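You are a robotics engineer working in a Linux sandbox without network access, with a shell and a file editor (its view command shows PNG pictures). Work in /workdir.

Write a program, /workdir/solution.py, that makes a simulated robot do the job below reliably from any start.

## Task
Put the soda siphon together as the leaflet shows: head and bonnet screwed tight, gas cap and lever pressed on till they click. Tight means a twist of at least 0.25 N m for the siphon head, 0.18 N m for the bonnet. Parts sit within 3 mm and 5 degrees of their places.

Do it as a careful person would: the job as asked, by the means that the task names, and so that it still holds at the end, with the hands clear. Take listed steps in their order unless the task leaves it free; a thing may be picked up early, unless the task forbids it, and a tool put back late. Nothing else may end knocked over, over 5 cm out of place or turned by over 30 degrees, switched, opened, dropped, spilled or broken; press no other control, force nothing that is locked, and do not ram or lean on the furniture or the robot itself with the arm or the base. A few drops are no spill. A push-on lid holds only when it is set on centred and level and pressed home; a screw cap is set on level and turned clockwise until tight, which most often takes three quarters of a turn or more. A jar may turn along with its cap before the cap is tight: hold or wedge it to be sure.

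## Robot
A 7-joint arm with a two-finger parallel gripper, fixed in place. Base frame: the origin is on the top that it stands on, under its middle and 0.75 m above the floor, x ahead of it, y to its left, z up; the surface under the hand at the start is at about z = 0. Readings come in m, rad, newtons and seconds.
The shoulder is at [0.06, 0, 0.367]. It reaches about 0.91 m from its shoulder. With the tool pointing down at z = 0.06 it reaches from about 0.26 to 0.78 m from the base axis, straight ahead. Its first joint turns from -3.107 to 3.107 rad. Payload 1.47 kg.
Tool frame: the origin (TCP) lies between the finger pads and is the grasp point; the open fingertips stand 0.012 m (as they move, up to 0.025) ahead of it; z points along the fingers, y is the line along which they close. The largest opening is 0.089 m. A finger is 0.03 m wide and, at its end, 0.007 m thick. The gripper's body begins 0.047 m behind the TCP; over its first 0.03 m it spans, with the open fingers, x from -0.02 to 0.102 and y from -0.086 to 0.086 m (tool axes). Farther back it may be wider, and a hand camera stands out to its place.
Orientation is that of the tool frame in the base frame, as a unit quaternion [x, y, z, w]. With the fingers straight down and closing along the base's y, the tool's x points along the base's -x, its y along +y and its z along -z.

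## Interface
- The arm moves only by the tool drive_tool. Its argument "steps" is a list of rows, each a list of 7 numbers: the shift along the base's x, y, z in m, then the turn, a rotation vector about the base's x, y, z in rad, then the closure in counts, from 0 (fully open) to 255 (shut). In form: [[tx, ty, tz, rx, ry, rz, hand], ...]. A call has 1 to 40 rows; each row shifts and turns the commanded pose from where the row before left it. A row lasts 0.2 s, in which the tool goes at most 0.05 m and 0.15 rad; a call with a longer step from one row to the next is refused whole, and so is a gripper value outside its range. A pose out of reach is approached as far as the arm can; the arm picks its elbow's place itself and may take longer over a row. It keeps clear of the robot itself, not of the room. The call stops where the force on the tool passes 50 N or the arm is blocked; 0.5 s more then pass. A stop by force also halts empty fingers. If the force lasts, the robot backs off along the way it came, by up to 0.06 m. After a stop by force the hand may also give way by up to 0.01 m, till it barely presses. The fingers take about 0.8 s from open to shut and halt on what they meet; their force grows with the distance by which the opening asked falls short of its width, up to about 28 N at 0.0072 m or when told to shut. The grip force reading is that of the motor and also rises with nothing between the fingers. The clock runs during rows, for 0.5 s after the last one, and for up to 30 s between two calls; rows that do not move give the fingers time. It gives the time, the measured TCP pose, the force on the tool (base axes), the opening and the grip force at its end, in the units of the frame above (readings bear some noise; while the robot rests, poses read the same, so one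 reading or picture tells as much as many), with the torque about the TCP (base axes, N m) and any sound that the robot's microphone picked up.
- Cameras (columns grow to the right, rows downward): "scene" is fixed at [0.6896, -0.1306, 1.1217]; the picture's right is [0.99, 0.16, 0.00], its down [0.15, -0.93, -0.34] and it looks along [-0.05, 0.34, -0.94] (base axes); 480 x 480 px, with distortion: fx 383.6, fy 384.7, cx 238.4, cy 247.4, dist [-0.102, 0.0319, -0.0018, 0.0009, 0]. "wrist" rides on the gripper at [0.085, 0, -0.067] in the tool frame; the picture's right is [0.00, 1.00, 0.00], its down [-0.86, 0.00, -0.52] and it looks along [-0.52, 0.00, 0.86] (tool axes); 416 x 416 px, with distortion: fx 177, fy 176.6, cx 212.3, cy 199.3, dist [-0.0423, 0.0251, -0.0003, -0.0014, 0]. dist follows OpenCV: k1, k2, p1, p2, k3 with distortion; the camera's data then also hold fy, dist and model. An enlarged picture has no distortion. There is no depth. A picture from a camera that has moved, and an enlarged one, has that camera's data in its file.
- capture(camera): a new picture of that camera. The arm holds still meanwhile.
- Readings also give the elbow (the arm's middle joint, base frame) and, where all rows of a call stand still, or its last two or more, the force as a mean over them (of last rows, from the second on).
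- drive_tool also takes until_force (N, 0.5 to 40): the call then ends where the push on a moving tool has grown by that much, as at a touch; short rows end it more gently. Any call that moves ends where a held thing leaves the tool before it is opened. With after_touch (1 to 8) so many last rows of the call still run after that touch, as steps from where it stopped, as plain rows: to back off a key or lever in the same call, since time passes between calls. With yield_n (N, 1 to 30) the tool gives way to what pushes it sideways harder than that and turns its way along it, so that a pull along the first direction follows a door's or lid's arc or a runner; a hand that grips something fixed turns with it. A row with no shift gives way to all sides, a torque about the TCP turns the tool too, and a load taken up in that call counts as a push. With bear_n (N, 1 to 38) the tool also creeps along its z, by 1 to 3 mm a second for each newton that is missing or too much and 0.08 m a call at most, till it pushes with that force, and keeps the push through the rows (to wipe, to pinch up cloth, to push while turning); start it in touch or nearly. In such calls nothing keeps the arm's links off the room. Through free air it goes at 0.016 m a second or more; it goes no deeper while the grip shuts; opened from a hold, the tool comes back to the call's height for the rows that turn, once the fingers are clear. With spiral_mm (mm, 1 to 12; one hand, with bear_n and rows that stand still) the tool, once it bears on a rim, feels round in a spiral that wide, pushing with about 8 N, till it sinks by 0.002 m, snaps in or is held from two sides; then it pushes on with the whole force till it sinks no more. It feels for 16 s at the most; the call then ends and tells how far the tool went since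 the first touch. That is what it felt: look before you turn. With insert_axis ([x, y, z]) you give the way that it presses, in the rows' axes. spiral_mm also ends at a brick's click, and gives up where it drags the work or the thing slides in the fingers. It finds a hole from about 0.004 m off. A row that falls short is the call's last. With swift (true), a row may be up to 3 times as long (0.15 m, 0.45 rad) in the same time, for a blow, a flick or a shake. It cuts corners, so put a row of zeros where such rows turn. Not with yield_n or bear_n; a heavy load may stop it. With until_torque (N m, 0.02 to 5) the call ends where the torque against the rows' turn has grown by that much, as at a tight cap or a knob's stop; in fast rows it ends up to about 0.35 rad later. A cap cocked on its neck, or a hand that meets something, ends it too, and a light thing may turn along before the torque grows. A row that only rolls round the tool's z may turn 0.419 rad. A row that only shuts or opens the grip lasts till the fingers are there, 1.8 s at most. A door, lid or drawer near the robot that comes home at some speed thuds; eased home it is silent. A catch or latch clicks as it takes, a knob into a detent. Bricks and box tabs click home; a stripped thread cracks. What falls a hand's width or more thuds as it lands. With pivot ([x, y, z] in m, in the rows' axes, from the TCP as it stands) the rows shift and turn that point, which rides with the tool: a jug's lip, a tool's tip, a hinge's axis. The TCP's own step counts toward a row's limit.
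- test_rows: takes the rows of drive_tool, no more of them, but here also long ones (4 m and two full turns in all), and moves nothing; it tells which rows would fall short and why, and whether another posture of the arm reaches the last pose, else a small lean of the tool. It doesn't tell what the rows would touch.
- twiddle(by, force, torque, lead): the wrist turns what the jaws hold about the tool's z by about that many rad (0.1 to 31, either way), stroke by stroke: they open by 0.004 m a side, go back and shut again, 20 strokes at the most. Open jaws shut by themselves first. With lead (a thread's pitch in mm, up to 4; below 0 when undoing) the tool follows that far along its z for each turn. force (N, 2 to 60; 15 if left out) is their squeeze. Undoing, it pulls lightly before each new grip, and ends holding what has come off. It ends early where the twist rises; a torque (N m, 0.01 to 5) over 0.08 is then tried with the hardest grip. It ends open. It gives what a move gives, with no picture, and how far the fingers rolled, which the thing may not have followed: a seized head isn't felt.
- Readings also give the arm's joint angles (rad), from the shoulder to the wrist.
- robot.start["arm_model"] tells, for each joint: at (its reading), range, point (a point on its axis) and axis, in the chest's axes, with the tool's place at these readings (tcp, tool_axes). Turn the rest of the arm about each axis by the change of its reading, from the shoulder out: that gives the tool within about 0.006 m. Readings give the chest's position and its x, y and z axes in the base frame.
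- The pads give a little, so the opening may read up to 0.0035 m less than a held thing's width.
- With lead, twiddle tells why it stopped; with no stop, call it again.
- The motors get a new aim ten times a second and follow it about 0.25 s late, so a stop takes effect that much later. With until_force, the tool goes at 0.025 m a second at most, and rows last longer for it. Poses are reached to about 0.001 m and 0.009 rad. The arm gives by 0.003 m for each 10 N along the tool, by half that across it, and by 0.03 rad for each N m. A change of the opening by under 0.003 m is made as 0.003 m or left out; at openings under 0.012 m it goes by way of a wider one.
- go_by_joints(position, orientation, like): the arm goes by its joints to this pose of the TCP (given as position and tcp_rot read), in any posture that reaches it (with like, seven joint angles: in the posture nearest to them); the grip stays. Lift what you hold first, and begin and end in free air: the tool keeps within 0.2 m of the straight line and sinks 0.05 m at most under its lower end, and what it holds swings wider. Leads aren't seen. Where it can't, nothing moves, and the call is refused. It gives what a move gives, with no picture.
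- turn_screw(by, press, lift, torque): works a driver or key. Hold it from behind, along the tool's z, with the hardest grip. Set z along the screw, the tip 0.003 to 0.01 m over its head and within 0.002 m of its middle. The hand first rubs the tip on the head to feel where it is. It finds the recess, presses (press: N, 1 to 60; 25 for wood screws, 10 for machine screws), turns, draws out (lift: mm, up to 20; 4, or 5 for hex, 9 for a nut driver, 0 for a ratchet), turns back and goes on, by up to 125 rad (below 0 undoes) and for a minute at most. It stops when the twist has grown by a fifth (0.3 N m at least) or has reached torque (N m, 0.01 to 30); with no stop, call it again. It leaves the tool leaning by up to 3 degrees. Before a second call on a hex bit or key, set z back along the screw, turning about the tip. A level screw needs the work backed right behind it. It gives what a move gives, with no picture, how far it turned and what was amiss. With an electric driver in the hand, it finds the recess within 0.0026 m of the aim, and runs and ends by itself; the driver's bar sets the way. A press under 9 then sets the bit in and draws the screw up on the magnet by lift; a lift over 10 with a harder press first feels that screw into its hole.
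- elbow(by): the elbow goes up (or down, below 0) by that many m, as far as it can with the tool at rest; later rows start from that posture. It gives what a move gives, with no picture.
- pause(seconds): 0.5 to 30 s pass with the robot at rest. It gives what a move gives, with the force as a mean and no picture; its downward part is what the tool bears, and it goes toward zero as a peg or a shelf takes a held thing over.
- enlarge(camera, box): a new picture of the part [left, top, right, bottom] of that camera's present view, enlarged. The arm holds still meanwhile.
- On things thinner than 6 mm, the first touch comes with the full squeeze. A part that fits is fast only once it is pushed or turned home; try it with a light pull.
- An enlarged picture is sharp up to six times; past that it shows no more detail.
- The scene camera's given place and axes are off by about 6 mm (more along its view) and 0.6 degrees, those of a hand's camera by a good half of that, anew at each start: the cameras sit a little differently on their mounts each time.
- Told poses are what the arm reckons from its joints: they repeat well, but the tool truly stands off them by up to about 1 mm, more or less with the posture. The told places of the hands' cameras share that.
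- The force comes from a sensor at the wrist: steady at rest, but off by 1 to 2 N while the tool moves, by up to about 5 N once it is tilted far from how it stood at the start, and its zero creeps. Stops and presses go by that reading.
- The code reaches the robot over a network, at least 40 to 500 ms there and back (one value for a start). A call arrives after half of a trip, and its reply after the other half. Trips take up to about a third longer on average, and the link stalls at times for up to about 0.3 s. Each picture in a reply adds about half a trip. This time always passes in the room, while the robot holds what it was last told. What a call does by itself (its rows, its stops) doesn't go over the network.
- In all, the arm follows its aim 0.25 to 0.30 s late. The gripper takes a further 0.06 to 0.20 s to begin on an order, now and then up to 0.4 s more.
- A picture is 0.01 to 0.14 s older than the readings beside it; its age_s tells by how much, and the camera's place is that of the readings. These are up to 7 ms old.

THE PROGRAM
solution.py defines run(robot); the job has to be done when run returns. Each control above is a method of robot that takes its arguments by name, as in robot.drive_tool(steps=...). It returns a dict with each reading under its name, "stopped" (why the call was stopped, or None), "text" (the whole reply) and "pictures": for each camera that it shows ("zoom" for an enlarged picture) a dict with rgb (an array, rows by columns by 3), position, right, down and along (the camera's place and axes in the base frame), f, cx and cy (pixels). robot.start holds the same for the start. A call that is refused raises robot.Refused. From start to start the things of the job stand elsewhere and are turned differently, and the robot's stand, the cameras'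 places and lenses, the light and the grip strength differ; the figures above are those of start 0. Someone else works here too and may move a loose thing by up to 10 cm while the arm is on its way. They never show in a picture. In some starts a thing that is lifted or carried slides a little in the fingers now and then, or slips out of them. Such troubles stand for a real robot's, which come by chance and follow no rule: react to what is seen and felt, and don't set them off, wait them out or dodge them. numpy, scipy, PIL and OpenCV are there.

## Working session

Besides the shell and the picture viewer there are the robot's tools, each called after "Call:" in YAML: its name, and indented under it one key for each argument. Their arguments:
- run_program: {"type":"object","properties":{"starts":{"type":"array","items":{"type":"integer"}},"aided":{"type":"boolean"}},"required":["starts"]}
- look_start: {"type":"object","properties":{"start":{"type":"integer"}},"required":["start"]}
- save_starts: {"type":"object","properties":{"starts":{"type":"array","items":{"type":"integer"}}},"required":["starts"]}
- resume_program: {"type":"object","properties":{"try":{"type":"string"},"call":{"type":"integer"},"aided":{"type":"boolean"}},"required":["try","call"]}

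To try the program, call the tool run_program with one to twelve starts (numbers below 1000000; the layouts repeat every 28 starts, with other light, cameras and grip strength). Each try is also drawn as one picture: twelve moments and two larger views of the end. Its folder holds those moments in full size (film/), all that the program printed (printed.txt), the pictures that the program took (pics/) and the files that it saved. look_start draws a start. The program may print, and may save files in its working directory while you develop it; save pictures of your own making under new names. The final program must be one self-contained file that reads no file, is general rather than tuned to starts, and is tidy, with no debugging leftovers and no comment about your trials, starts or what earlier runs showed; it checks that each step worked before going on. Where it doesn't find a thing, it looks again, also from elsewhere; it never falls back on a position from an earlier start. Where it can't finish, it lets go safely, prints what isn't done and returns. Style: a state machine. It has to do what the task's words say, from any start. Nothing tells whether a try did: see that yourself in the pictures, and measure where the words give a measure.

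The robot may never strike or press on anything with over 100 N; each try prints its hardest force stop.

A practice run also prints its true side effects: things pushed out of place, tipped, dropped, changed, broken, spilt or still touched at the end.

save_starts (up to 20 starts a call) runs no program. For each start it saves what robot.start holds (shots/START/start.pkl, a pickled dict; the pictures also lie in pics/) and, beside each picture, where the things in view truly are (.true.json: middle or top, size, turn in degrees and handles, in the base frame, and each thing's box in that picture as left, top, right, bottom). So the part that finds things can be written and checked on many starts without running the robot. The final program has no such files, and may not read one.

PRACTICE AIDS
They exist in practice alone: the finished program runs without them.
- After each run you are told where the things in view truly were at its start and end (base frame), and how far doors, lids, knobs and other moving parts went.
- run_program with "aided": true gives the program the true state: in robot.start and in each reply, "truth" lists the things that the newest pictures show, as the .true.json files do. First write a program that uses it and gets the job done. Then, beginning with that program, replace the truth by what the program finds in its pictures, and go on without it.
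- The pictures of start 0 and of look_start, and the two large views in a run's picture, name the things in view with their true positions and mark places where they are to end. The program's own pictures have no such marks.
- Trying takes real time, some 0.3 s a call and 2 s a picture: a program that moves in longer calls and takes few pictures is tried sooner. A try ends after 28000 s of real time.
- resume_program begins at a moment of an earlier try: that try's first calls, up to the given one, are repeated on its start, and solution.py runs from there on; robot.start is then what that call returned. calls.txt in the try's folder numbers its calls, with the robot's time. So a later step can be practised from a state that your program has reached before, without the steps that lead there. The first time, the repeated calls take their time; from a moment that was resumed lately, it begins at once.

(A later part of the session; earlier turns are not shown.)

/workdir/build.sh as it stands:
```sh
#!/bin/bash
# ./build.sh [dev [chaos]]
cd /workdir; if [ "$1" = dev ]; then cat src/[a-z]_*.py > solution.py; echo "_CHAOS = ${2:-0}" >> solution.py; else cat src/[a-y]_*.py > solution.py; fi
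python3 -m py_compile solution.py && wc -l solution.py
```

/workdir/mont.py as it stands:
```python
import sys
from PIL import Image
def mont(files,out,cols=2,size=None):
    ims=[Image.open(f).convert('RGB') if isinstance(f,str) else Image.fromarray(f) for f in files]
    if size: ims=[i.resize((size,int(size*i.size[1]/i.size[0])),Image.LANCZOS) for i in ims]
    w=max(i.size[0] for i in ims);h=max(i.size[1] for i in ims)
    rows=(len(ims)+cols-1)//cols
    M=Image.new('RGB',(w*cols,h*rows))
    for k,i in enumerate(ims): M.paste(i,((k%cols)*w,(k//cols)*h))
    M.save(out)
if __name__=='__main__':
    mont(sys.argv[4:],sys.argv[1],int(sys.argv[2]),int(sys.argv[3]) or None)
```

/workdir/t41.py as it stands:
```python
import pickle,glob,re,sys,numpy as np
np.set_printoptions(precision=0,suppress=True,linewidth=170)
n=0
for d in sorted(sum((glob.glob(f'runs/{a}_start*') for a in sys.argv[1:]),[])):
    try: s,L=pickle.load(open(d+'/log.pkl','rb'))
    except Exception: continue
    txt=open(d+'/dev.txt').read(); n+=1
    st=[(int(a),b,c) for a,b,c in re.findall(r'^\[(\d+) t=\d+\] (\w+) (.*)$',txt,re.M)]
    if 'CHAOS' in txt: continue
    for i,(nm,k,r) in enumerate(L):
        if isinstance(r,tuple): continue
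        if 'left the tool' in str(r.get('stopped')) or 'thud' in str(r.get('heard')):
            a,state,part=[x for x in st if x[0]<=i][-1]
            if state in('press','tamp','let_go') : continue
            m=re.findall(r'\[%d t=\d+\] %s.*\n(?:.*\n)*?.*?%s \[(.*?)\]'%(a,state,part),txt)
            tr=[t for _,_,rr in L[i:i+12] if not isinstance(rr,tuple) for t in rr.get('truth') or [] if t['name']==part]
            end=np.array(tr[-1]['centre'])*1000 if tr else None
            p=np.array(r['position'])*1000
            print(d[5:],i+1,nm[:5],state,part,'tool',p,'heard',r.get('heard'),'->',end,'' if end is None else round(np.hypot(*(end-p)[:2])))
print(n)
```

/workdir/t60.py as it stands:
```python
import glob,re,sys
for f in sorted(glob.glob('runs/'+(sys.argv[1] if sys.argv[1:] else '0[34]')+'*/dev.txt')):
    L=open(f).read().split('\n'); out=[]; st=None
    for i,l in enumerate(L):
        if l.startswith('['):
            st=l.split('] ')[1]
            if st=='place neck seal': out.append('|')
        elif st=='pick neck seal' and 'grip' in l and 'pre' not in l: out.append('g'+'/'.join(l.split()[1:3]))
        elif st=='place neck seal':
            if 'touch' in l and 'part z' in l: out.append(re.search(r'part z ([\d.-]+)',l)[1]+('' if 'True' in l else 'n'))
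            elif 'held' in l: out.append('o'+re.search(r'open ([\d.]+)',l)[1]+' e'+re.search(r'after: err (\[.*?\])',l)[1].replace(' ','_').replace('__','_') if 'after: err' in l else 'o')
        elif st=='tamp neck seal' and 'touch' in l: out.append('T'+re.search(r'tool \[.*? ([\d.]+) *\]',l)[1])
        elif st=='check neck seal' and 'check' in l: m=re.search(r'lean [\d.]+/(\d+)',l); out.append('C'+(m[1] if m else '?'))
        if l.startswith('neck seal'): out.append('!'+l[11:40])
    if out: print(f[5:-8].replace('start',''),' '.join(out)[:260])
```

```bash
cd /workdir && python3 t41.py 029 031 033 034 036 037 039 043 049 052 055 056 | cut -c1-150 | awk '{print}' | tail -90
```

```text
029_start34 154 drive set_down siphon head tool [624.  97.  83.] heard None -> [594. 115.  20.] 34
029_start34 317 go_by place valve pin tool [578. 269. 298.] heard thud -> [456. 389.   8.] 171
029_start35 138 go_by place neck seal tool [475. 261. 262.] heard thud -> [505. 415.  13.] 157
029_start35 297 go_by set_down siphon head tool [720. 120.  96.] heard None -> [741. 187.  18.] 71
029_start39 112 drive set_down neck seal tool [723. 427.  54.] heard None -> [730. 428.   4.] 7
031_start31 312 drive place neck seal tool [498. 179.  38.] heard None -> [498. 178.   4.] 1
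031_start33 164 drive set_down siphon head tool [649. 312. 268.] heard thud -> [912. 399.  27.] 277
031_start42 104 drive place neck seal tool [ 405. -143.   38.] heard None -> [ 405. -143.    4.] 0
031_start42 176 go_by set_down siphon head tool [ 377. -301.  215.] heard thud -> [ 205. -450.   24.] 228
031_start42 399 drive set_down siphon head tool [ 170. -431.  120.] heard None -> [ 234. -454.   20.] 68
031_start42 678 go_by place gas cap tool [ 254. -384.  236.] heard thud -> [ 214. -442.    9.] 70
031_start42 793 go_by set_down gas cap tool [ 266. -334.  191.] heard thud -> [ 329. -243.    8.] 111
031_start54 131 drive pick neck seal tool [ 37. 390.  28.] heard None -> [449. 295. 195.] 423
033_start33 194 go_by place siphon head tool [599. -91.  63.] heard None -> [592. -87.  27.] 8
033_start33 229 go_by place siphon head tool [620.  99. 192.] heard None -> [631. -13.  20.] 113
033_start49 70 go_by place riser tube tool [404. 319. 379.] heard thud, thud -> [458. 492.   9.] 181
033_start49 353 drive place valve pin tool [343. 121.  78.] heard None -> [343. 121.  21.] 1
033_start49 389 go_by place valve pin tool [413. 173. 138.] heard None -> [423. 157.   8.] 19
034_start53 101 drive place neck seal tool [311. 171.  37.] heard None -> [310. 171.   4.] 1
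034_start53 175 drive set_down siphon head tool [697. 399.  91.] heard None -> [689. 390.  19.] 12
034_start53 238 go_by set_down siphon head tool [513.  77. 107.] heard None -> [309. -64.  20.] 248
034_start53 278 go_by set_down siphon head tool [275. 480. 318.] heard thud -> [302. 227.  20.] 254
034_start55 126 drive pick neck seal tool [332. 285.  27.] heard None -> [450. 296. 197.] 119
034_start57 447 go_by place soda lever tool [ 260. -378.  175.] heard thud -> [ 163. -437.   17.] 113
034_start58 142 go_by place neck seal tool [401. 135. 264.] heard None -> [420. 243.   4.] 110
034_start58 143 drive recover neck seal tool [400. 136. 263.] heard thud -> [420. 243.   4.] 109
034_start59 98 drive place neck seal tool [500. 179.  38.] heard None -> [500. 179.   4.] 0
034_start59 131 drive pick neck seal tool [500. 179.  27.] heard None -> [450. 295. 178.] 127
034_start60 163 drive pick neck seal tool [ 452. -198.   28.] heard None -> [ 351. -295.  178.] 140
034_start61 196 drive set_down siphon head tool [650. 312. 109.] heard None -> [602. 327.  27.] 51
034_start61 362 go_by place valve pin tool [634.  92. 144.] heard None -> [622.  57.  21.] 37
036_start76 346 drive place bonnet tool [528. 301. 181.] heard thud -> [259. 352.  16.] 274
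036_start76 454 go_by set_down bonnet tool [440.  74. 101.] heard None -> [445. -59.  18.] 133
036_start76 519 go_by set_down bonnet tool [402. 196.  74.] heard None -> [362. 193.  16.] 40
036_start81 142 drive set_down siphon head tool [698. 400.  68.] heard None -> [687. 384.  20.] 19
036_start81 411 go_by place gas cap tool [504. 295. 291.] heard thud -> [627. 159.   8.] 183
036_start81 444 go_by place gas cap tool [608. 203. 131.] heard None -> [546. 140.   8.] 88
036_start81 485 drive set_down gas cap tool [579.  28.  57.] heard None -> [662. -12.   8.] 92
037_start80 205 drive place neck seal tool [328. 121.  42.] heard None -> [329. 121.   4.] 1
037_start80 242 drive place neck seal tool [328. 120.  48.] heard None -> [329. 120.   4.] 1
037_start83 129 drive pick neck seal tool [333. 285.  27.] heard None -> [450. 296. 196.] 118
037_start84 99 go_by place riser tube tool [440. 317. 401.] heard thud, thud -> [520. 400.   9.] 116
037_start84 194 drive pick neck seal tool [579. 116.  27.] heard None -> [601. 294. 194.] 179
037_start84 548 go_by place soda lever tool [514.  90. 109.] heard None -> [442. 162.  17.] 102
037_start84 617 go_by set_down soda lever tool [561.  87. 115.] heard None -> [562.  84.  20.] 3
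037_start85 153 go_by set_down siphon head tool [583. -77. 292.] heard thud -> [360.  91.  17.] 279
037_start85 521 go_by place gas cap tool [ 471. -132.  169.] heard thud -> [395. -32.   8.] 126
037_start86 102 drive pick neck seal tool [457. 278.  27.] heard None -> [386. 110. 178.] 182
037_start88 102 drive place neck seal tool [ 462. -286.   37.] heard None -> [ 464. -287.    4.] 2
037_start88 135 drive place neck seal tool [ 463. -287.   41.] heard None -> [ 463. -287.    4.] 0
037_start88 167 drive pick neck seal tool [ 463. -287.   27.] heard None -> [ 350. -296.  178.] 113
039_start100 258 go_by place valve spring tool [357. 214. 168.] heard thud -> [409. 322.   6.] 120
039_start100 562 drive set_down valve spring tool [358. 439.  53.] heard thud -> [337. 421.   6.] 28
039_start100 786 drive pick valve spring tool [329. 416.  35.] heard None -> [338. 421.   6.] 10
039_start100 940 drive set_down valve spring tool [559. -28.  53.] heard None -> [618.  -9.   6.] 62
039_start53 106 go_by place neck seal tool [451. 295. 282.] heard thud -> [370. 690.   4.] 403
039_start53 166 drive pick neck seal tool [370. 688.  32.] heard None -> [581. 102.   4.] 623
039_start59 102 drive pick neck seal tool [500. 178.  27.] heard None -> [500. 179.   4.] 1
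039_start59 103 drive place neck seal tool [499. 178.  54.] heard None -> [500. 179.   4.] 1
039_start80 254 drive pick neck seal tool [330. 120.  28.] heard None -> [501. 245. 178.] 212
039_start88 104 drive pick neck seal tool [ 463. -288.   27.] heard None -> [ 350. -296.  195.] 114
039_start98 105 drive pick neck seal tool [ 405. -142.   27.] heard None -> [ 451. -295.  178.] 160
043_start100 478 drive pick gas cap tool [694.  52.  38.] heard None -> [695.  51.   8.] 2
043_start102 100 drive pick neck seal tool [182. -38.  31.] heard None -> [320. 395.  10.] 455
043_start103 106 drive place riser tube tool [600. 246. 277.] heard None -> [600. 245. 104.] 1
043_start103 198 drive place siphon head tool [235. 399. 224.] heard thud -> [380. 468.  20.] 161
043_start103 264 go_by place siphon head tool [542.  44. 107.] heard None -> [498.  13.  27.] 54
043_start103 300 go_by place siphon head tool [525.  30.  78.] heard None -> [524.  19.  27.] 12
043_start105 471 go_by place soda lever tool [344. 457. 198.] heard thud -> [485. 488.  17.] 145
043_start105 543 go_by set_down soda lever tool [502.  75.  65.] heard None -> [437.  60.  15.] 67
043_start105 579 go_by set_down soda lever tool [498.  76.  65.] heard None -> [472.  79.  15.] 27
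043_start53 104 drive pick neck seal tool [311. 170.  28.] heard None -> [450. 295. 178.] 187
043_start53 177 go_by place siphon head tool [231. 531.  63.] heard None -> [230. 522.  27.] 9
043_start59 100 drive pick neck seal tool [500. 178.  28.] heard None -> [450. 296. 189.] 128
043_start80 203 drive pick neck seal tool [329. 121.  27.] heard None -> [501. 245. 196.] 212
049_start106 497 go_by set_down soda lever tool [ 340. -125.   56.] heard None -> [ 316. -142.   20.] 29
049_start113 229 drive recover neck seal tool [ 450. -296.  242.] heard thud -> [ 370. -264.    7.] 86
049_start26 78 go_by place riser tube tool [319. 407. 377.] heard thud, thud -> [404. 381.  29.] 89
052_start100 106 drive pick neck seal tool [460. 377.  30.] heard None -> [462. 380.   4.] 3
055_start111 75 go_by set_down soda lever tool [731. 161.  70.] heard None -> [790. 161.  16.] 59
055_start111 211 drive place riser tube tool [449. 295. 283.] heard thud -> [449. 295. 104.] 0
056_start113 232 go_by set_down neck seal tool [ 574. -126.   79.] heard None -> [ 571. -140.    4.] 15
056_start113 289 go_by place neck seal tool [ 448. -295.  282.] heard None -> [ 447. -294.  186.] 2
056_start52 177 drive place riser tube tool [501. 244. 285.] heard None -> [500. 245. 104.] 1
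056_start89 72 go_by set_down soda lever tool [442. -42. 186.] heard thud -> [365.  89.  22.] 152
056_start89 166 drive set_down soda lever tool [467. 400.  63.] heard None -> [457. 339.  17.] 62
103
```

```bash
cd /workdir && ./build.sh dev
```

```text
2064 solution.py
```

Call:
run_program:
  starts: [106,111,113,96,53,88,80,102]
  aided: true

```text
start 106: the program ran to its end; ended at 931 s after 522 calls; force stops 0; side effects: none; picture: runs/057_start106/film.png
truly, at the start (base frame, m): riser tube middle [0.647, -0.245, 0.101], turned -143.0 degrees; neck seal middle [0.381, -0.112, 0.004], turned 46.0 degrees; valve spring middle [0.706, -0.375, 0.011], turned -4.0 degrees; valve pin middle [0.256, -0.414, 0.021], turned 105.0 degrees; siphon head middle [0.136, -0.268, 0.02], turned -80.0 degrees; bonnet middle [0.023, -0.275, 0.014], turned 69.0 degrees; gas cap middle [-0.003, -0.325, 0.008], turned 95.0 degrees; soda lever middle [0.238, -0.143, 0.02], turned 131.0 degrees; siphon bottle middle [0.35, -0.295, 0.088], turned 180.0 degrees; peg board middle [0.594, -0.266, 0.084], turned -143.0 degrees
truly, at the end (base frame, m): valve pin middle [0.35, -0.296, 0.22], turned -55.0 degrees; siphon head middle [0.347, -0.287, 0.182], turned -161.0 degrees; bonnet middle [0.35, -0.295, 0.212], turned -11.0 degrees; gas cap middle [0.362, -0.331, 0.189], turned 27.0 degrees; soda lever middle [0.355, -0.312, 0.236], turned -162.0 degrees; siphon bottle middle [0.35, -0.295, 0.088], turned -179.0 degrees; peg board middle [0.594, -0.265, 0.084], turned -143.0 degrees; leaflet middle [0.146, -0.547, 0.133], turned 178.0 degrees
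The siphon is put together.
calls 522 t=931 cpu 76

start 111: the program ran to its end; ended at 1223 s after 627 calls; force stops 0; side effects: none; picture: runs/057_start111/film.png
truly, at the start (base frame, m): riser tube middle [0.176, 0.453, 0.101], turned -6.0 degrees; neck seal middle [0.333, 0.285, 0.004], turned 36.0 degrees; valve pin middle [0.451, 0.416, 0.021], turned -162.0 degrees; siphon head middle [0.636, 0.374, 0.02], turned -4.0 degrees; bonnet middle [0.341, 0.199, 0.014], turned 31.0 degrees; gas cap middle [0.717, 0.198, 0.008], turned 84.0 degrees; soda lever middle [0.818, 0.346, 0.02], turned -116.0 degrees; peg board middle [0.229, 0.432, 0.084], turned -6.0 degrees; gas cartridge box middle [0.03, 0.645, 0.036], turned 6.0 degrees; siphon bottle middle [0.45, 0.295, 0.088], turned 0.0 degrees
truly, at the end (base frame, m): valve pin middle [0.45, 0.296, 0.22], turned 179.0 degrees; siphon head middle [0.459, 0.297, 0.182], turned 101.0 degrees; bonnet middle [0.45, 0.295, 0.212], turned 38.0 degrees; gas cap middle [0.412, 0.288, 0.189], turned -83.0 degrees; soda lever middle [0.432, 0.292, 0.236], turned 102.0 degrees; siphon bottle middle [0.45, 0.295, 0.088], turned 0.0 degrees; peg board middle [0.229, 0.433, 0.084], turned -6.0 degrees; leaflet middle [0.749, 0.56, 0.133], turned -7.0 degrees
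siphon head, PLACE: a move was cut short (the held thing left the tool; the commanded pose is now the measured
The siphon is put together.
calls 627 t=1223 cpu 520

start 113: the program ran to its end; ended at 1127 s after 524 calls; force stops 0; side effects: none; picture: runs/057_start113/film.png
truly, at the start (base frame, m): riser tube middle [0.69, -0.371, 0.101], turned -164.0 degrees; neck seal middle [0.372, -0.443, 0.004], turned -144.0 degrees; valve spring middle [0.723, -0.232, 0.011], turned 90.0 degrees; valve pin middle [0.342, -0.18, 0.021], turned -112.0 degrees; siphon head middle [0.271, -0.337, 0.02], turned 83.0 degrees; bonnet middle [0.42, -0.17, 0.014], turned 51.0 degrees; gas cap middle [0.448, -0.064, 0.008], turned 107.0 degrees; soda lever middle [0.091, -0.306, 0.02], turned -136.0 degrees; leaflet middle [0.133, -0.608, 0.133], turned -178.0 degrees; siphon bottle middle [0.45, -0.295, 0.088], turned 180.0 degrees
truly, at the end (base frame, m): valve pin middle [0.45, -0.295, 0.22], turned -173.0 degrees; siphon head middle [0.454, -0.303, 0.182], turned 28.0 degrees; bonnet middle [0.45, -0.295, 0.212], turned -14.0 degrees; gas cap middle [0.432, -0.262, 0.189], turned -137.0 degrees; soda lever middle [0.441, -0.28, 0.236], turned 29.0 degrees; siphon bottle middle [0.45, -0.295, 0.088], turned -179.0 degrees; peg board middle [0.633, -0.372, 0.084], turned -164.0 degrees
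siphon head, PICK: it has been moved
siphon head, LOCATE: it is not where it was seen
The siphon is put together.
calls 524 t=1127 cpu 109

start 96: the program ran to its end; ended at 1110 s after 605 calls; force stops 0; side effects: none; picture: runs/057_start96/film.png
truly, at the start (base frame, m): riser tube middle [0.753, -0.193, 0.101], turned -180.0 degrees; neck seal middle [0.355, -0.073, 0.004], turned 43.0 degrees; valve spring middle [0.606, -0.208, 0.011], turned -113.0 degrees; valve pin middle [0.482, 0.012, 0.021], turned -58.0 degrees; siphon head middle [0.396, 0.033, 0.02], turned -6.0 degrees; bonnet middle [0.303, -0.277, 0.014], turned -83.0 degrees; gas cap middle [0.15, -0.302, 0.008], turned -161.0 degrees; soda lever middle [0.349, -0.151, 0.02], turned -177.0 degrees; leaflet middle [0.302, -0.454, 0.133], turned -177.0 degrees
truly, at the end (base frame, m): valve pin middle [0.501, -0.145, 0.22], turned -71.0 degrees; siphon head middle [0.507, -0.151, 0.182], turned 46.0 degrees; bonnet middle [0.5, -0.145, 0.212], turned -132.0 degrees; gas cap middle [0.473, -0.118, 0.189], turned 66.0 degrees; soda lever middle [0.487, -0.133, 0.236], turned 46.0 degrees; siphon bottle middle [0.5, -0.145, 0.088], turned -180.0 degrees; peg board middle [0.698, -0.178, 0.084], turned -180.0 degrees; leaflet middle [0.302, -0.454, 0.133], turned -177.0 degrees
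neck seal, PLACE: it does not go on
valve pin, PLACE: a move was cut short (the held thing left the tool; the commanded pose is now the measured o
The siphon is put together.
calls 605 t=1109 cpu 91

start 53: the program ran to its end; ended at 973 s after 510 calls; force stops 0; side effects: none; picture: runs/057_start53/film.png
truly, at the start (base frame, m): riser tube middle [0.185, 0.346, 0.101], turned 16.0 degrees; neck seal middle [0.31, 0.171, 0.004], turned 120.0 degrees; valve spring middle [0.434, 0.394, 0.011], turned 66.0 degrees; valve pin middle [0.599, 0.4, 0.021], turned 64.0 degrees; siphon head middle [0.687, 0.38, 0.02], turned 152.0 degrees; bonnet middle [0.442, 0.155, 0.014], turned 163.0 degrees; gas cap middle [0.706, 0.196, 0.008], turned -70.0 degrees; soda lever middle [0.751, 0.091, 0.02], turned -74.0 degrees; peg board middle [0.242, 0.347, 0.084], turned 16.0 degrees; gas cartridge box middle [0.03, 0.645, 0.036], turned 6.0 degrees; siphon bottle middle [0.45, 0.295, 0.088], turned 0.0 degrees
truly, at the end (base frame, m): valve pin middle [0.45, 0.296, 0.22], turned 41.0 degrees; siphon head middle [0.459, 0.297, 0.182], turned 101.0 degrees; bonnet middle [0.45, 0.295, 0.212], turned 172.0 degrees; gas cap middle [0.413, 0.288, 0.189], turned 121.0 degrees; soda lever middle [0.433, 0.292, 0.236], turned 101.0 degrees; siphon bottle middle [0.45, 0.295, 0.088], turned 0.0 degrees; peg board middle [0.242, 0.347, 0.084], turned 16.0 degrees
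The siphon is put together.
calls 510 t=972 cpu 78

start 88: the program ran to its end; ended at 1048 s after 521 calls; force stops 0; side effects: none; picture: runs/057_start88/film.png
truly, at the start (base frame, m): riser tube middle [0.656, -0.268, 0.101], turned -152.0 degrees; neck seal middle [0.464, -0.287, 0.004], turned 104.0 degrees; valve spring middle [0.587, -0.422, 0.011], turned 158.0 degrees; valve pin middle [0.583, -0.154, 0.021], turned -125.0 degrees; siphon head middle [0.013, -0.325, 0.02], turned 116.0 degrees; bonnet middle [0.211, -0.434, 0.014], turned -157.0 degrees; gas cap middle [0.484, -0.175, 0.008], turned 168.0 degrees; soda lever middle [0.121, -0.364, 0.02], turned 27.0 degrees; leaflet middle [0.086, -0.604, 0.133], turned 178.0 degrees; siphon bottle middle [0.35, -0.295, 0.088], turned 180.0 degrees
truly, at the end (base frame, m): valve pin middle [0.35, -0.295, 0.22], turned 162.0 degrees; siphon head middle [0.347, -0.287, 0.182], turned -160.0 degrees; bonnet middle [0.35, -0.295, 0.212], turned 82.0 degrees; gas cap middle [0.363, -0.331, 0.189], turned 97.0 degrees; soda lever middle [0.356, -0.312, 0.236], turned -160.0 degrees; siphon bottle middle [0.35, -0.295, 0.088], turned -179.0 degrees; peg board middle [0.6, -0.281, 0.084], turned -152.0 degrees
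siphon head, PICK: it has been moved
siphon head, LOCATE: it is not where it was seen
The siphon is put together.
calls 521 t=1047 cpu 108

start 80: the program ran to its end; ended at 1182 s after 645 calls; force stops 0; side effects: none; picture: runs/057_start80/film.png
truly, at the start (base frame, m): riser tube middle [0.247, 0.271, 0.101], turned -14.0 degrees; neck seal middle [0.329, 0.121, 0.004], turned 147.0 degrees; valve pin middle [0.639, 0.114, 0.021], turned 119.0 degrees; siphon head middle [0.698, 0.272, 0.02], turned 78.0 degrees; bonnet middle [0.807, 0.172, 0.014], turned 99.0 degrees; gas cap middle [0.587, -0.01, 0.008], turned 155.0 degrees; soda lever middle [0.809, 0.312, 0.02], turned 68.0 degrees; siphon bottle middle [0.5, 0.245, 0.088], turned 0.0 degrees; peg board middle [0.297, 0.244, 0.084], turned -14.0 degrees
truly, at the end (base frame, m): valve pin middle [0.5, 0.245, 0.22], turned 120.0 degrees; siphon head middle [0.509, 0.245, 0.182], turned 92.0 degrees; bonnet middle [0.5, 0.244, 0.212], turned -62.0 degrees; gas cap middle [0.462, 0.243, 0.189], turned -22.0 degrees; soda lever middle [0.482, 0.244, 0.236], turned 91.0 degrees; siphon bottle middle [0.5, 0.244, 0.088], turned 0.0 degrees; peg board middle [0.296, 0.243, 0.084], turned -14.0 degrees; leaflet middle [0.808, 0.514, 0.133], turned 5.0 degrees
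valve spring, LOCATE: it is not where it was seen
The siphon is put together.
calls 645 t=1182 cpu 122

start 102: the program ran to its end; ended at 1501 s after 773 calls; force stops 0; side effects: none; picture: runs/057_start102/film.png
truly, at the start (base frame, m): riser tube middle [0.322, 0.235, 0.101], turned -20.0 degrees; neck seal middle [0.181, -0.038, 0.004], turned 121.0 degrees; valve spring middle [0.427, 0.031, 0.016], turned 119.0 degrees; valve pin middle [0.262, 0.074, 0.021], turned 51.0 degrees; siphon head middle [0.7, -0.383, 0.02], turned -71.0 degrees; bonnet middle [0.514, -0.195, 0.014], turned 35.0 degrees; gas cap middle [0.396, -0.139, 0.008], turned -87.0 degrees; soda lever middle [0.617, -0.027, 0.02], turned 146.0 degrees; siphon bottle middle [0.456, -0.039, 0.088], turned -45.0 degrees
truly, at the end (base frame, m): valve pin middle [0.456, -0.039, 0.22], turned 143.0 degrees; siphon head middle [0.448, -0.035, 0.182], turned -120.0 degrees; bonnet middle [0.456, -0.039, 0.212], turned -4.0 degrees; gas cap middle [0.489, -0.058, 0.189], turned -116.0 degrees; soda lever middle [0.471, -0.048, 0.236], turned -120.0 degrees; siphon bottle middle [0.456, -0.039, 0.088], turned -45.0 degrees; peg board middle [0.369, 0.202, 0.084], turned -20.0 degrees; leaflet middle [0.82, 0.042, 0.133], turned -44.0 degrees
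neck seal, PLACE: it does not go on
siphon head, SET_DOWN: a move was cut short (stopped in row 8: the held thing left the tool; the commanded pos
siphon head, PLACE: a move was cut short (stopped in row 2: the held thing left the tool; the commanded pose i
valve spring, LOCATE: it is not where it was seen
valve spring, SET_DOWN: a move was cut short (the held thing left the tool; the commanded pose is now the meas
soda lever, PLACE: it meets something high above its place
The siphon is put together.
calls 773 t=1501 cpu 188
```

```bash
cd /workdir; python3 t60.py 057; grep -n "it meets something high" -B 22 -A 30 runs/057_start102/dev.txt | cut -c1-190; grep -n "does not go on" -B 18 runs/057_start96/dev.txt runs/057_start102/dev.txt | cut -c26-190
```

```text
057_102 g23.2/6.4 g23.2/5.2 | o22.8 e[-0.5_-0.2_0._] 184.2 182.8 181.1 181.1 180.0 180.2 181.4 181.5 180.5 180.5 !PLACE: it does not go on g22.4/4.8 | o22.4 e[_0.2_-0.5_-0.3] 173.7n T207. T207. C0
057_106 g23.2/5.9 | o23.2 e[0.8_0.8_0.3] 184.8 174.2n T207. T207. C0
057_111 g23.1/5.2 | o23.1 e[_0.3_-0.1_-0.7] 172.9n T206.8 T207. C0
057_113 g22.0/5.0 | o22.0 e[_0.2_0.6_-0.5] 184.2 173.5n T207. T206.7 C0
057_53 g22.1/5.9 | o22.1 e[_0.7_0.7_-0.7] 183.3 182.6 T207.2 T207.3 C0
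057_80 g23.2/4.8 | o23.2 e[-1.7_0.5_-1.7] 180.3 178.9 180.9 178.6 178.7 178.2 T216.7 T207. T207.2 C0
057_88 g22.3/5.9 | o22.3 e[0.7_0.1_1._] 185.0 174.4n T207. T207. C0
057_96 g22.6/4.7 | o22.6 e[-0.2_1.1_-0.6] 184.5 183.4 179.6 179.8 179.9 180.0 180.3 180.5 179.9 179.6 !PLACE: it does not go on g21.8/3.7 | o21.8 e[-0.1_0.4_-0.1] 184.5 179.7 171.3n T206.9 T207. C0
220-[681 t=1350] press gas cap
221-    touch True  tool [489.4 -58.6 222.1] F [0.  0.  0.3]
222-    bear F [-1.   0.8  3.7]  open 0.0
223-    bear F [-2.2 -0.3  7.5]  open 0.0
224-    bear F [-2.1  0.4  9.2]  open 0.0
225-    bear F [-2.4  0.4 12.2]  open 0.0
226-    bear F [-2.5  0.3 15.5]  open 0.0
227-      heard snap at call 692
228-    bear F [-2.8  0.2 17.6]  open 0.0
229-[695 t=1373] let_go gas cap
230-[697 t=1376] check gas cap
231-    check siphon head sup 0.41 moved [-0.2  0.3  1.9] yaw -0.0 err [-0.8  1.   1.7] lean 0.1/0 yaw -0.6
232-    check gas cap sup 1.00 moved [-0.2  0.3  0.5] yaw -0.1 err [-0.3 -0.4  0. ] lean 0.1/0
233-[704 t=1386] locate soda lever
234-    located sup 0.84  err [ 0.5 -0.5  0.5] lean 0.1/0 yaw -0.0
235-[710 t=1396] plan soda lever
236-    tilt 0>0 width 16.0 final True goal [455.8 -39.1 216. ]
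237-[710 t=1396] pick soda lever
238-    pre-grasp sup 0.85 moved [-0.   0.1  0.2] err [ 0.5 -0.3  0.7] lean 0.2/0 yaw -0.2
239-    grip 17.3 23.5 F [0.1 0.1 0.1]
240-[717 t=1412] place soda lever
241-    held sups [0.39, 0.4, 0.46, 0.5] open 16.7 moved [0. 0. 0.] before: err [ 1.5 -1.3 29. ] lean 0.3/23 yaw -1.2 after: err [ 1.5 -1.3 29. ] lean 0.3/23 yaw -1.2
242:soda lever, PLACE: it meets something high above its place
243-[723 t=1421] recover soda lever
244-[723 t=1421] set_down soda lever
245-    held sups [0.41, 0.35, 0.4, 0.45] open 17.3 moved [-0.1 -0.  -0.3] before: err [ 1.1  2.4 20. ] lean 0.2/7 yaw -1.2 after: err [ 1.   2.3 19.6] lean 0.2/7 yaw -2.0
246-    touch True part z 18.5 tool [627.3 -12.5  58.8] F [0.4 0.3 0. ]
247-[732 t=1434] locate soda lever
248-    located sup 0.83  err [ 0.1 -0.5  0.5] lean 0.1/0 yaw -0.1
249-[738 t=1443] plan soda lever
250-    tilt 0>0 width 16.0 final True goal [455.8 -39.1 216. ]
251-[738 t=1443] pick soda lever
252-    pre-grasp sup 0.84 moved [-0.2  0.   0.1] err [-0.1 -0.5  0.6] lean 0.2/0 yaw -0.3
253-    grip 17.3 22.0 F [0.1 0.1 0.1]
254-[747 t=1461] place soda lever
255-    held sups [0.73, 0.67, 0.49, 0.52] open 16.7 moved [-0.1 -0.3  0.4] before: err [ 0.4  0.  -0.4] lean 0.4/0 yaw 0.3 after: err [ 0.3 -0.3  0.1] lean 0.4/0 yaw -0.1
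256-    touch False part z 217.5 tool [455.7 -39.1 256.5] F [-2.5  0.7  6.1]
257-[755 t=1474] press soda lever
258-    bear F [-3.2  0.   9.7] part z 217.5 open 16.7
259-    bear F [-2.2  0.7 12.5] part z 217.3 open 16.7
260-    bear F [-4.6  1.1 16.6] part z 217.3 open 16.7
261-      heard snap at call 759
262-    bear F [-4.2  0.1 18.4] part z 216.5 open 16.7
263-[761 t=1483] let_go soda lever
264-[764 t=1487] check soda lever
265-    check siphon head sup 0.47 moved [ 0.1 -0.   1.2] yaw 0.3 err [-0.7  1.   1. ] lean 0.0/0 yaw -0.3
266-    check soda lever sup 0.94 moved [ 1.1 -2.8  0. ] yaw -8.6 err [ 0.6 -0.5  0.5] lean 0.1/0 yaw -0.6
267-The siphon is put together.
268-calls 773 t=1501 cpu 188
22-    located sup 0.79  err [-0.2  0.8  0. ] lean 0.0/0
23-[93 t=171] plan neck seal
24-    tilt 0>0 width 26.0 final True goal [ 500.4 -145.3  174. ]
25-[93 t=171] pick neck seal
26-    pre-grasp sup 0.83 moved [ 0.4 -0.1 -0.1] err [ 0.2  0.7 -0.1] lean 0.1/0
27-    grip 22.6 4.7 F [ 0.2 -0.3  1.2]
28-[100 t=182] place neck seal
29-    held sups [0.63, 0.57, 0.48, 0.51] open 22.6 moved [ 0.   0.1 -0.4] before: err [-0.3  1.  -0.2] lean 0.2/0 after: err [-0.2  1.1 -0.6] lean 0.3/0
30-    touch True part z 184.5 tool [ 501.2 -145.4  212.2] F [-0.4 -0.1  0.1]
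31-    touch True part z 183.4 tool [ 501.2 -145.7  211.1] F [-0.1  0.1 -0.2]
32-    touch True part z 179.6 tool [ 500.7 -144.7  207.3] F [-0.1  0.1  0. ]
33-    touch True part z 179.8 tool [ 500.9 -144.7  207.5] F [-0.2  0.2  0.4]
34-    touch True part z 179.9 tool [ 501.  -144.4  207.6] F [-0.1  0.3  0.6]
35-    touch True part z 180.0 tool [ 501.4 -144.6  207.7] F [-0.6  0.3  0.8]
36-    touch True part z 180.3 tool [ 501.8 -144.   208. ] F [-0.4 -0.1  0.3]
37-    touch True part z 180.5 tool [ 502.2 -144.2  208.2] F [-0.9  0.   0.9]
38-    touch True part z 179.9 tool [ 500.6 -144.   207.6] F [ 0.  -0.2  0.9]
39-    touch True part z 179.6 tool [ 500.6 -143.9  207.3] F [0.2 0.1 0.7]
40:neck seal, PLACE: it does not go on

-32-    located sup 0.86  err [ 0.5 -0.4  0. ] lean 0.2/0
-33-[123 t=227] plan neck seal
-34-    tilt 0>0 width 26.0 final True goal [456.8 -39.2 174. ]
-35-[123 t=227] pick neck seal
-36-    pre-grasp sup 0.93 moved [0.2 0.  0.1] err [ 0.7 -0.4  0.2] lean 0.2/0
-37-    grip 23.2 5.2 F [0.3 0.1 0.4]
-38-[132 t=240] place neck seal
-39-    held sups [0.71, 0.75, 0.49, 0.45] open 22.8 moved [-0.1 -0.1 -0. ] before: err [-0.4 -0.1  0. ] lean 0.2/0 after: err [-0.5 -0.2  0. ] lean 0.2/0
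-40-    touch True part z 184.2 tool [457.  -39.1 211.7] F [0.3 0.  0.3]
-41-    touch True part z 182.8 tool [457.3 -38.6 210.3] F [ 0.4 -0.1 -0.2]
-42-    touch True part z 181.1 tool [457.5 -38.8 208.6] F [-0.3  0.2  0.7]
-43-    touch True part z 181.1 tool [457.5 -38.8 208.6] F [-0.4  0.2  1. ]
-44-    touch True part z 180.0 tool [456.8 -38.3 207.5] F [-0.1  0.4  0.3]
-45-    touch True part z 180.2 tool [457.1 -38.4 207.7] F [-1.1  0.1  0.8]
-46-    touch True part z 181.4 tool [457.7 -38.  208.9] F [0.4 0.4 0.2]
-47-    touch True part z 181.5 tool [457.8 -37.9 209. ] F [0.2 0.4 0.7]
-48-    touch True part z 180.5 tool [456.8 -37.7 208. ] F [ 0.3 -0.1  0.6]
-49-    touch True part z 180.5 tool [457.  -37.8 208. ] F [-0.7  0.2  0.9]
:50:neck seal, PLACE: it does not go on
```

```bash
cd /workdir && rm -rf src_v12 && cp -r src src_v12 && ./build.sh && cp solution.py final_v12.py && awk 'length>100' solution.py; python3 -m pyflakes solution.py 2>&1 | head; grep -n "truth\|open(\|pickle" solution.py
```

```text
1917 solution.py
python3.13: No module named pyflakes
```

Call:
run_program:
  starts: [116,117,118,119,120,121,122,123,124,125]

```text
start 116: the program ran to its end; ended at 1003 s after 467 calls; force stops 0; side effects: none; picture: runs/058_start116/film.png
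truly, at the start (base frame, m): riser tube middle [0.656, -0.268, 0.101], turned -152.0 degrees; neck seal middle [0.464, -0.287, 0.004], turned 104.0 degrees; valve spring middle [0.587, -0.422, 0.011], turned 158.0 degrees; valve pin middle [0.583, -0.154, 0.021], turned -125.0 degrees; siphon head middle [0.013, -0.325, 0.02], turned 116.0 degrees; bonnet middle [0.211, -0.434, 0.014], turned -157.0 degrees; gas cap middle [0.484, -0.175, 0.008], turned 168.0 degrees; soda lever middle [0.121, -0.364, 0.02], turned 27.0 degrees; siphon bottle middle [0.35, -0.295, 0.088], turned 180.0 degrees; peg board middle [0.6, -0.281, 0.084], turned -152.0 degrees
truly, at the end (base frame, m): valve pin middle [0.349, -0.294, 0.22], turned -48.0 degrees; siphon head middle [0.352, -0.303, 0.182], turned 19.0 degrees; bonnet middle [0.349, -0.295, 0.212], turned 95.0 degrees; gas cap middle [0.337, -0.259, 0.189], turned -80.0 degrees; soda lever middle [0.344, -0.278, 0.236], turned 18.0 degrees; siphon bottle middle [0.349, -0.295, 0.088], turned -179.0 degrees; peg board middle [0.599, -0.281, 0.084], turned -152.0 degrees; leaflet middle [0.086, -0.604, 0.133], turned 178.0 degrees
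The siphon is put together.

start 117: the program ran to its end; ended at 1074 s after 545 calls; force stops 0; side effects: none; picture: runs/058_start117/film.png
truly, at the start (base frame, m): riser tube middle [0.291, 0.119, 0.101], turned 31.0 degrees; neck seal middle [0.357, 0.287, 0.004], turned -110.0 degrees; valve spring middle [0.655, 0.035, 0.011], turned -103.0 degrees; valve pin middle [0.619, 0.05, 0.021], turned -75.0 degrees; siphon head middle [0.615, 0.322, 0.02], turned 99.0 degrees; bonnet middle [0.482, 0.129, 0.014], turned 43.0 degrees; gas cap middle [0.53, 0.034, 0.008], turned -109.0 degrees; soda lever middle [0.736, 0.349, 0.02], turned -30.0 degrees; siphon bottle middle [0.6, 0.195, 0.088], turned 0.0 degrees; peg board middle [0.346, 0.134, 0.084], turned 31.0 degrees
truly, at the end (base frame, m): valve pin middle [0.601, 0.195, 0.22], turned -171.0 degrees; siphon head middle [0.61, 0.194, 0.182], turned 85.0 degrees; bonnet middle [0.6, 0.195, 0.212], turned 34.0 degrees; gas cap middle [0.563, 0.198, 0.189], turned 57.0 degrees; soda lever middle [0.583, 0.196, 0.236], turned 85.0 degrees; siphon bottle middle [0.6, 0.195, 0.088], turned 0.0 degrees; peg board middle [0.346, 0.134, 0.084], turned 31.0 degrees; leaflet middle [0.796, 0.534, 0.133], turned 1.0 degrees
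The siphon is put together.

start 118: the program ran to its end; ended at 944 s after 522 calls; force stops 0; side effects: none; picture: runs/058_start118/film.png
truly, at the start (base frame, m): riser tube middle [0.329, 0.187, 0.101], turned -33.0 degrees; neck seal middle [0.713, 0.263, 0.004], turned 141.0 degrees; valve spring middle [0.53, 0.124, 0.011], turned 106.0 degrees; valve pin middle [0.254, 0.296, 0.021], turned 165.0 degrees; siphon head middle [0.591, 0.111, 0.02], turned 83.0 degrees; bonnet middle [0.828, 0.171, 0.014], turned -89.0 degrees; gas cap middle [0.723, 0.182, 0.008], turned 41.0 degrees; soda lever middle [0.71, 0.04, 0.02], turned -176.0 degrees; peg board middle [0.367, 0.145, 0.084], turned -33.0 degrees; siphon bottle middle [0.6, 0.245, 0.088], turned 0.0 degrees
truly, at the end (base frame, m): valve pin middle [0.6, 0.245, 0.22], turned 105.0 degrees; siphon head middle [0.609, 0.245, 0.182], turned 91.0 degrees; bonnet middle [0.6, 0.245, 0.212], turned -173.0 degrees; gas cap middle [0.562, 0.244, 0.189], turned -137.0 degrees; soda lever middle [0.582, 0.245, 0.236], turned 90.0 degrees; siphon bottle middle [0.6, 0.245, 0.088], turned 1.0 degrees; peg board middle [0.366, 0.144, 0.084], turned -33.0 degrees; leaflet middle [0.838, 0.492, 0.133], turned -9.0 degrees
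The siphon is put together.

start 119: the program ran to its end; ended at 1180 s after 543 calls; force stops 0; side effects: none; picture: runs/058_start119/film.png
truly, at the start (base frame, m): riser tube middle [0.22, 0.201, 0.101], turned -20.0 degrees; neck seal middle [0.366, 0.411, 0.004], turned -147.0 degrees; valve spring middle [0.584, 0.313, 0.011], turned -2.0 degrees; valve pin middle [0.184, 0.284, 0.021], turned -109.0 degrees; siphon head middle [0.727, 0.245, 0.02], turned 12.0 degrees; bonnet middle [0.639, 0.126, 0.014], turned 1.0 degrees; gas cap middle [0.82, 0.266, 0.008], turned 159.0 degrees; soda lever middle [0.469, 0.027, 0.02], turned 62.0 degrees; siphon bottle middle [0.5, 0.195, 0.088], turned 0.0 degrees; peg board middle [0.266, 0.168, 0.084], turned -20.0 degrees
truly, at the end (base frame, m): valve pin middle [0.5, 0.195, 0.22], turned -173.0 degrees; siphon head middle [0.509, 0.195, 0.182], turned 89.0 degrees; bonnet middle [0.5, 0.195, 0.212], turned -39.0 degrees; gas cap middle [0.462, 0.196, 0.189], turned -35.0 degrees; soda lever middle [0.482, 0.195, 0.236], turned 90.0 degrees; siphon bottle middle [0.5, 0.195, 0.088], turned 1.0 degrees; peg board middle [0.266, 0.168, 0.084], turned -20.0 degrees; leaflet middle [0.698, 0.53, 0.133], turned 3.0 degrees
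neck seal, PICK: it has been moved
neck seal, LOCATE: it is not where it was seen
The siphon is put together.

start 120: the program ran to its end; ended at 871 s after 496 calls; force stops 0; side effects: none; picture: runs/058_start120/film.png
truly, at the start (base frame, m): riser tube middle [0.274, 0.112, 0.101], turned 14.0 degrees; neck seal middle [0.524, -0.034, 0.004], turned 100.0 degrees; valve spring middle [0.455, 0.076, 0.011], turned 113.0 degrees; valve pin middle [0.363, 0.297, 0.021], turned 57.0 degrees; siphon head middle [0.742, 0.186, 0.02], turned -137.0 degrees; bonnet middle [0.55, 0.296, 0.014], turned 143.0 degrees; gas cap middle [0.534, 0.047, 0.008], turned -94.0 degrees; soda lever middle [0.66, 0.071, 0.02], turned -142.0 degrees; peg board middle [0.331, 0.111, 0.084], turned 14.0 degrees
truly, at the end (base frame, m): valve pin middle [0.55, 0.195, 0.22], turned 178.0 degrees; siphon head middle [0.559, 0.194, 0.182], turned 86.0 degrees; bonnet middle [0.549, 0.195, 0.212], turned 117.0 degrees; gas cap middle [0.512, 0.198, 0.189], turned 84.0 degrees; soda lever middle [0.532, 0.196, 0.236], turned 86.0 degrees; siphon bottle middle [0.549, 0.195, 0.088], turned 0.0 degrees; peg board middle [0.331, 0.111, 0.084], turned 14.0 degrees
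The siphon is put together.

start 121: the program ran to its end; ended at 1139 s after 585 calls; force stops 0; side effects: none; picture: runs/058_start121/film.png
truly, at the start (base frame, m): riser tube middle [0.662, 0.257, 0.101], turned -121.0 degrees; neck seal middle [0.815, 0.226, 0.004], turned -40.0 degrees; valve spring middle [0.71, 0.129, 0.011], turned -78.0 degrees; valve pin middle [0.443, -0.048, 0.026], turned 15.0 degrees; siphon head middle [0.284, -0.186, 0.02], turned -169.0 degrees; bonnet middle [0.156, -0.083, 0.014], turned 57.0 degrees; gas cap middle [0.383, 0.137, 0.008], turned -57.0 degrees; soda lever middle [0.25, 0.025, 0.02], turned -92.0 degrees; siphon bottle middle [0.456, 0.039, 0.088], turned -135.0 degrees; peg board middle [0.621, 0.218, 0.084], turned -121.0 degrees
truly, at the end (base frame, m): valve pin middle [0.456, 0.038, 0.22], turned 171.0 degrees; siphon head middle [0.447, 0.042, 0.182], turned -110.0 degrees; bonnet middle [0.456, 0.039, 0.212], turned 88.0 degrees; gas cap middle [0.491, 0.026, 0.189], turned -77.0 degrees; soda lever middle [0.472, 0.032, 0.236], turned -111.0 degrees; siphon bottle middle [0.456, 0.039, 0.088], turned -134.0 degrees; peg board middle [0.621, 0.218, 0.084], turned -121.0 degrees
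The siphon is put together.

start 122: the program ran to its end; ended at 1039 s after 586 calls; force stops 0; side effects: none; picture: runs/058_start122/film.png
truly, at the start (base frame, m): riser tube middle [0.157, 0.287, 0.101], turned -11.0 degrees; neck seal middle [0.403, 0.437, 0.004], turned 164.0 degrees; valve spring middle [0.171, 0.402, 0.011], turned -15.0 degrees; valve pin middle [0.436, 0.161, 0.021], turned 80.0 degrees; siphon head middle [0.595, 0.315, 0.02], turned 66.0 degrees; bonnet middle [0.684, 0.358, 0.014], turned 171.0 degrees; gas cap middle [0.553, 0.426, 0.008], turned 30.0 degrees; soda lever middle [0.552, 0.146, 0.02], turned -152.0 degrees; siphon bottle middle [0.45, 0.295, 0.088], turned 0.0 degrees
truly, at the end (base frame, m): valve pin middle [0.45, 0.295, 0.22], turned -58.0 degrees; siphon head middle [0.459, 0.297, 0.182], turned 101.0 degrees; bonnet middle [0.45, 0.295, 0.212], turned -29.0 degrees; gas cap middle [0.413, 0.288, 0.189], turned -135.0 degrees; soda lever middle [0.433, 0.292, 0.236], turned 101.0 degrees; siphon bottle middle [0.45, 0.295, 0.088], turned 0.0 degrees; peg board middle [0.208, 0.261, 0.084], turned -11.0 degrees
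bonnet, SET_DOWN: a move was cut short (the held thing left the tool; the commanded pose is now the measured one)
bonnet, PICK: it has been moved
The siphon is put together.

start 123: the program ran to its end; ended at 979 s after 570 calls; force stops 0; side effects: none; picture: runs/058_start123/film.png
truly, at the start (base frame, m): riser tube middle [0.676, 0.332, 0.101], turned -170.0 degrees; neck seal middle [0.729, 0.429, 0.004], turned 33.0 degrees; valve spring middle [0.498, 0.281, 0.006], turned -137.0 degrees; valve pin middle [0.4, 0.167, 0.021], turned 2.0 degrees; siphon head middle [0.473, -0.002, 0.02], turned -46.0 degrees; bonnet middle [0.313, -0.028, 0.014], turned 164.0 degrees; gas cap middle [0.586, 0.068, 0.008], turned 29.0 degrees; soda lever middle [0.269, 0.108, 0.02], turned -180.0 degrees; siphon bottle middle [0.527, 0.18, 0.088], turned -135.0 degrees; peg board middle [0.619, 0.337, 0.084], turned -170.0 degrees
truly, at the end (base frame, m): valve pin middle [0.526, 0.18, 0.22], turned -95.0 degrees; siphon head middle [0.535, 0.179, 0.182], turned 85.0 degrees; bonnet middle [0.526, 0.18, 0.212], turned 137.0 degrees; gas cap middle [0.488, 0.183, 0.189], turned -151.0 degrees; soda lever middle [0.509, 0.181, 0.236], turned 86.0 degrees; siphon bottle middle [0.526, 0.18, 0.088], turned -135.0 degrees; peg board middle [0.619, 0.337, 0.084], turned -170.0 degrees; leaflet middle [0.598, -0.202, 0.133], turned -139.0 degrees
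The siphon is put together.

start 124: the program ran to its end; ended at 1030 s after 492 calls; force stops 0; side effects: none; picture: runs/058_start124/film.png
truly, at the start (base frame, m): riser tube middle [0.753, -0.193, 0.101], turned -180.0 degrees; neck seal middle [0.355, -0.073, 0.004], turned 43.0 degrees; valve spring middle [0.606, -0.208, 0.011], turned -113.0 degrees; valve pin middle [0.482, 0.012, 0.021], turned -58.0 degrees; siphon head middle [0.396, 0.033, 0.02], turned -6.0 degrees; bonnet middle [0.303, -0.277, 0.014], turned -83.0 degrees; gas cap middle [0.15, -0.302, 0.008], turned -161.0 degrees; soda lever middle [0.349, -0.151, 0.02], turned -177.0 degrees; leaflet middle [0.302, -0.454, 0.133], turned -177.0 degrees; siphon bottle middle [0.5, -0.145, 0.088], turned 180.0 degrees
truly, at the end (base frame, m): valve pin middle [0.5, -0.146, 0.22], turned 165.0 degrees; siphon head middle [0.506, -0.152, 0.182], turned 46.0 degrees; bonnet middle [0.5, -0.145, 0.212], turned -148.0 degrees; gas cap middle [0.472, -0.119, 0.189], turned 67.0 degrees; soda lever middle [0.487, -0.133, 0.236], turned 45.0 degrees; siphon bottle middle [0.5, -0.145, 0.088], turned -179.0 degrees; peg board middle [0.697, -0.178, 0.084], turned -180.0 degrees; leaflet middle [0.302, -0.454, 0.133], turned -177.0 degrees
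The siphon is put together.

start 125: the program ran to its end; ended at 895 s after 512 calls; force stops 0; side effects: none; picture: runs/058_start125/film.png
truly, at the start (base frame, m): riser tube middle [0.263, 0.192, 0.101], turned 11.0 degrees; neck seal middle [0.396, 0.074, 0.004], turned 53.0 degrees; valve spring middle [0.635, 0.16, 0.011], turned 169.0 degrees; valve pin middle [0.337, 0.3, 0.021], turned 44.0 degrees; siphon head middle [0.832, 0.235, 0.02], turned -14.0 degrees; bonnet middle [0.499, 0.057, 0.014], turned -7.0 degrees; gas cap middle [0.43, 0.299, 0.008], turned -104.0 degrees; soda lever middle [0.647, 0.059, 0.02], turned 133.0 degrees; siphon bottle middle [0.55, 0.195, 0.088], turned 0.0 degrees; peg board middle [0.32, 0.187, 0.084], turned 11.0 degrees
truly, at the end (base frame, m): valve pin middle [0.551, 0.195, 0.22], turned 97.0 degrees; siphon head middle [0.541, 0.195, 0.182], turned -94.0 degrees; bonnet middle [0.55, 0.195, 0.212], turned -67.0 degrees; gas cap middle [0.588, 0.192, 0.189], turned -106.0 degrees; soda lever middle [0.568, 0.194, 0.236], turned -94.0 degrees; siphon bottle middle [0.55, 0.195, 0.088], turned 0.0 degrees; leaflet middle [0.708, 0.413, 0.133], turned 4.0 degrees; peg board middle [0.32, 0.187, 0.084], turned 11.0 degrees
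bonnet, PICK: it has been moved
bonnet, LOCATE: it is not where it was seen
The siphon is put together.
```

```bash
cd /workdir; cat t53.py; ls runs/058_start116 | head; head -5 runs/058_start116/calls.txt | cut -c1-200
```

```text
"""one picture per CHECK (close-ups centred on the siphon's axis with the open hand)"""
import json,glob,sys,numpy as np,cv2
from mont import mont
from PIL import Image
def checks(run,b):
    P=f'runs/{run}/pics'; groups=[]
    for f in sorted(glob.glob(P+'/*_zoom.json')):
        n=int(f.split('/')[-1].split('_')[0]); d=json.load(open(f))
        R=np.array([d['right'],d['down'],d['along']]); l=R@(np.array([*b,0.195])-d['position'])
        if l[2]<=0 or not 0.3<d['position'][2]<0.42: continue
        im=Image.open(f[:-4]+'png'); W=im.size[0]
        u,v=d['f']*l[0]/l[2]+d['cx'],d['f']*l[1]/l[2]+d['cy']
        if np.hypot(u-W/2,v-W/2)/d['f']*l[2]<0.045 and W/d['f']*l[2]<0.22:
            r=int(d['f']*0.045/l[2]); c=cv2.getRectSubPix(np.array(im.convert('RGB')),(2*r,2*r),(float(u),float(v)))
            c=cv2.resize(c,(200,200),interpolation=cv2.INTER_AREA)
            if groups and n-groups[-1][-1][0]<=5: groups[-1].append((n,c))
            else: groups.append([(n,c)])
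    out=[]
    for g in groups:
        if len(g)>=3:
            n,c=g[1]; cv2.putText(c,f'{run[-2:]}:{n}',(3,14),0,0.5,(255,255,0),1); out.append(c)
    return out
rows=[]
for a in sys.argv[1:]:
    run,x,y=a.split(','); c=checks(run,(float(x),float(y))); print(run,len(c)); rows.append(c)
N=max(map(len,rows))
mont([c for r in rows for c in r+[np.zeros((200,200,3),np.uint8)]*(N-len(r))],'m.png',N,170)
calls.txt
film
film.png
pics
printed.txt
solution.py
1 1.3 s go_by_joints
2 2.8 s go_by_joints
3 3.2 s enlarge
4 7.8 s go_by_joints
5 12.1 s go_by_joints
```

```bash
cd /workdir && python3 t53.py 058_start116,0.35,-0.295 058_start117,0.6,0.195 058_start118,0.6,0.245 058_start119,0.5,0.195 058_start120,0.55,0.195 058_start121,0.456,0.039 058_start122,0.45,0.295 058_start123,0.527,0.18 058_start124,0.5,-0.145 058_start125,0.55,0.195
```

```text
058_start116 8
058_start117 8
058_start118 8
058_start119 8
058_start120 8
058_start121 8
058_start122 8
058_start123 8
058_start124 8
058_start125 8
```

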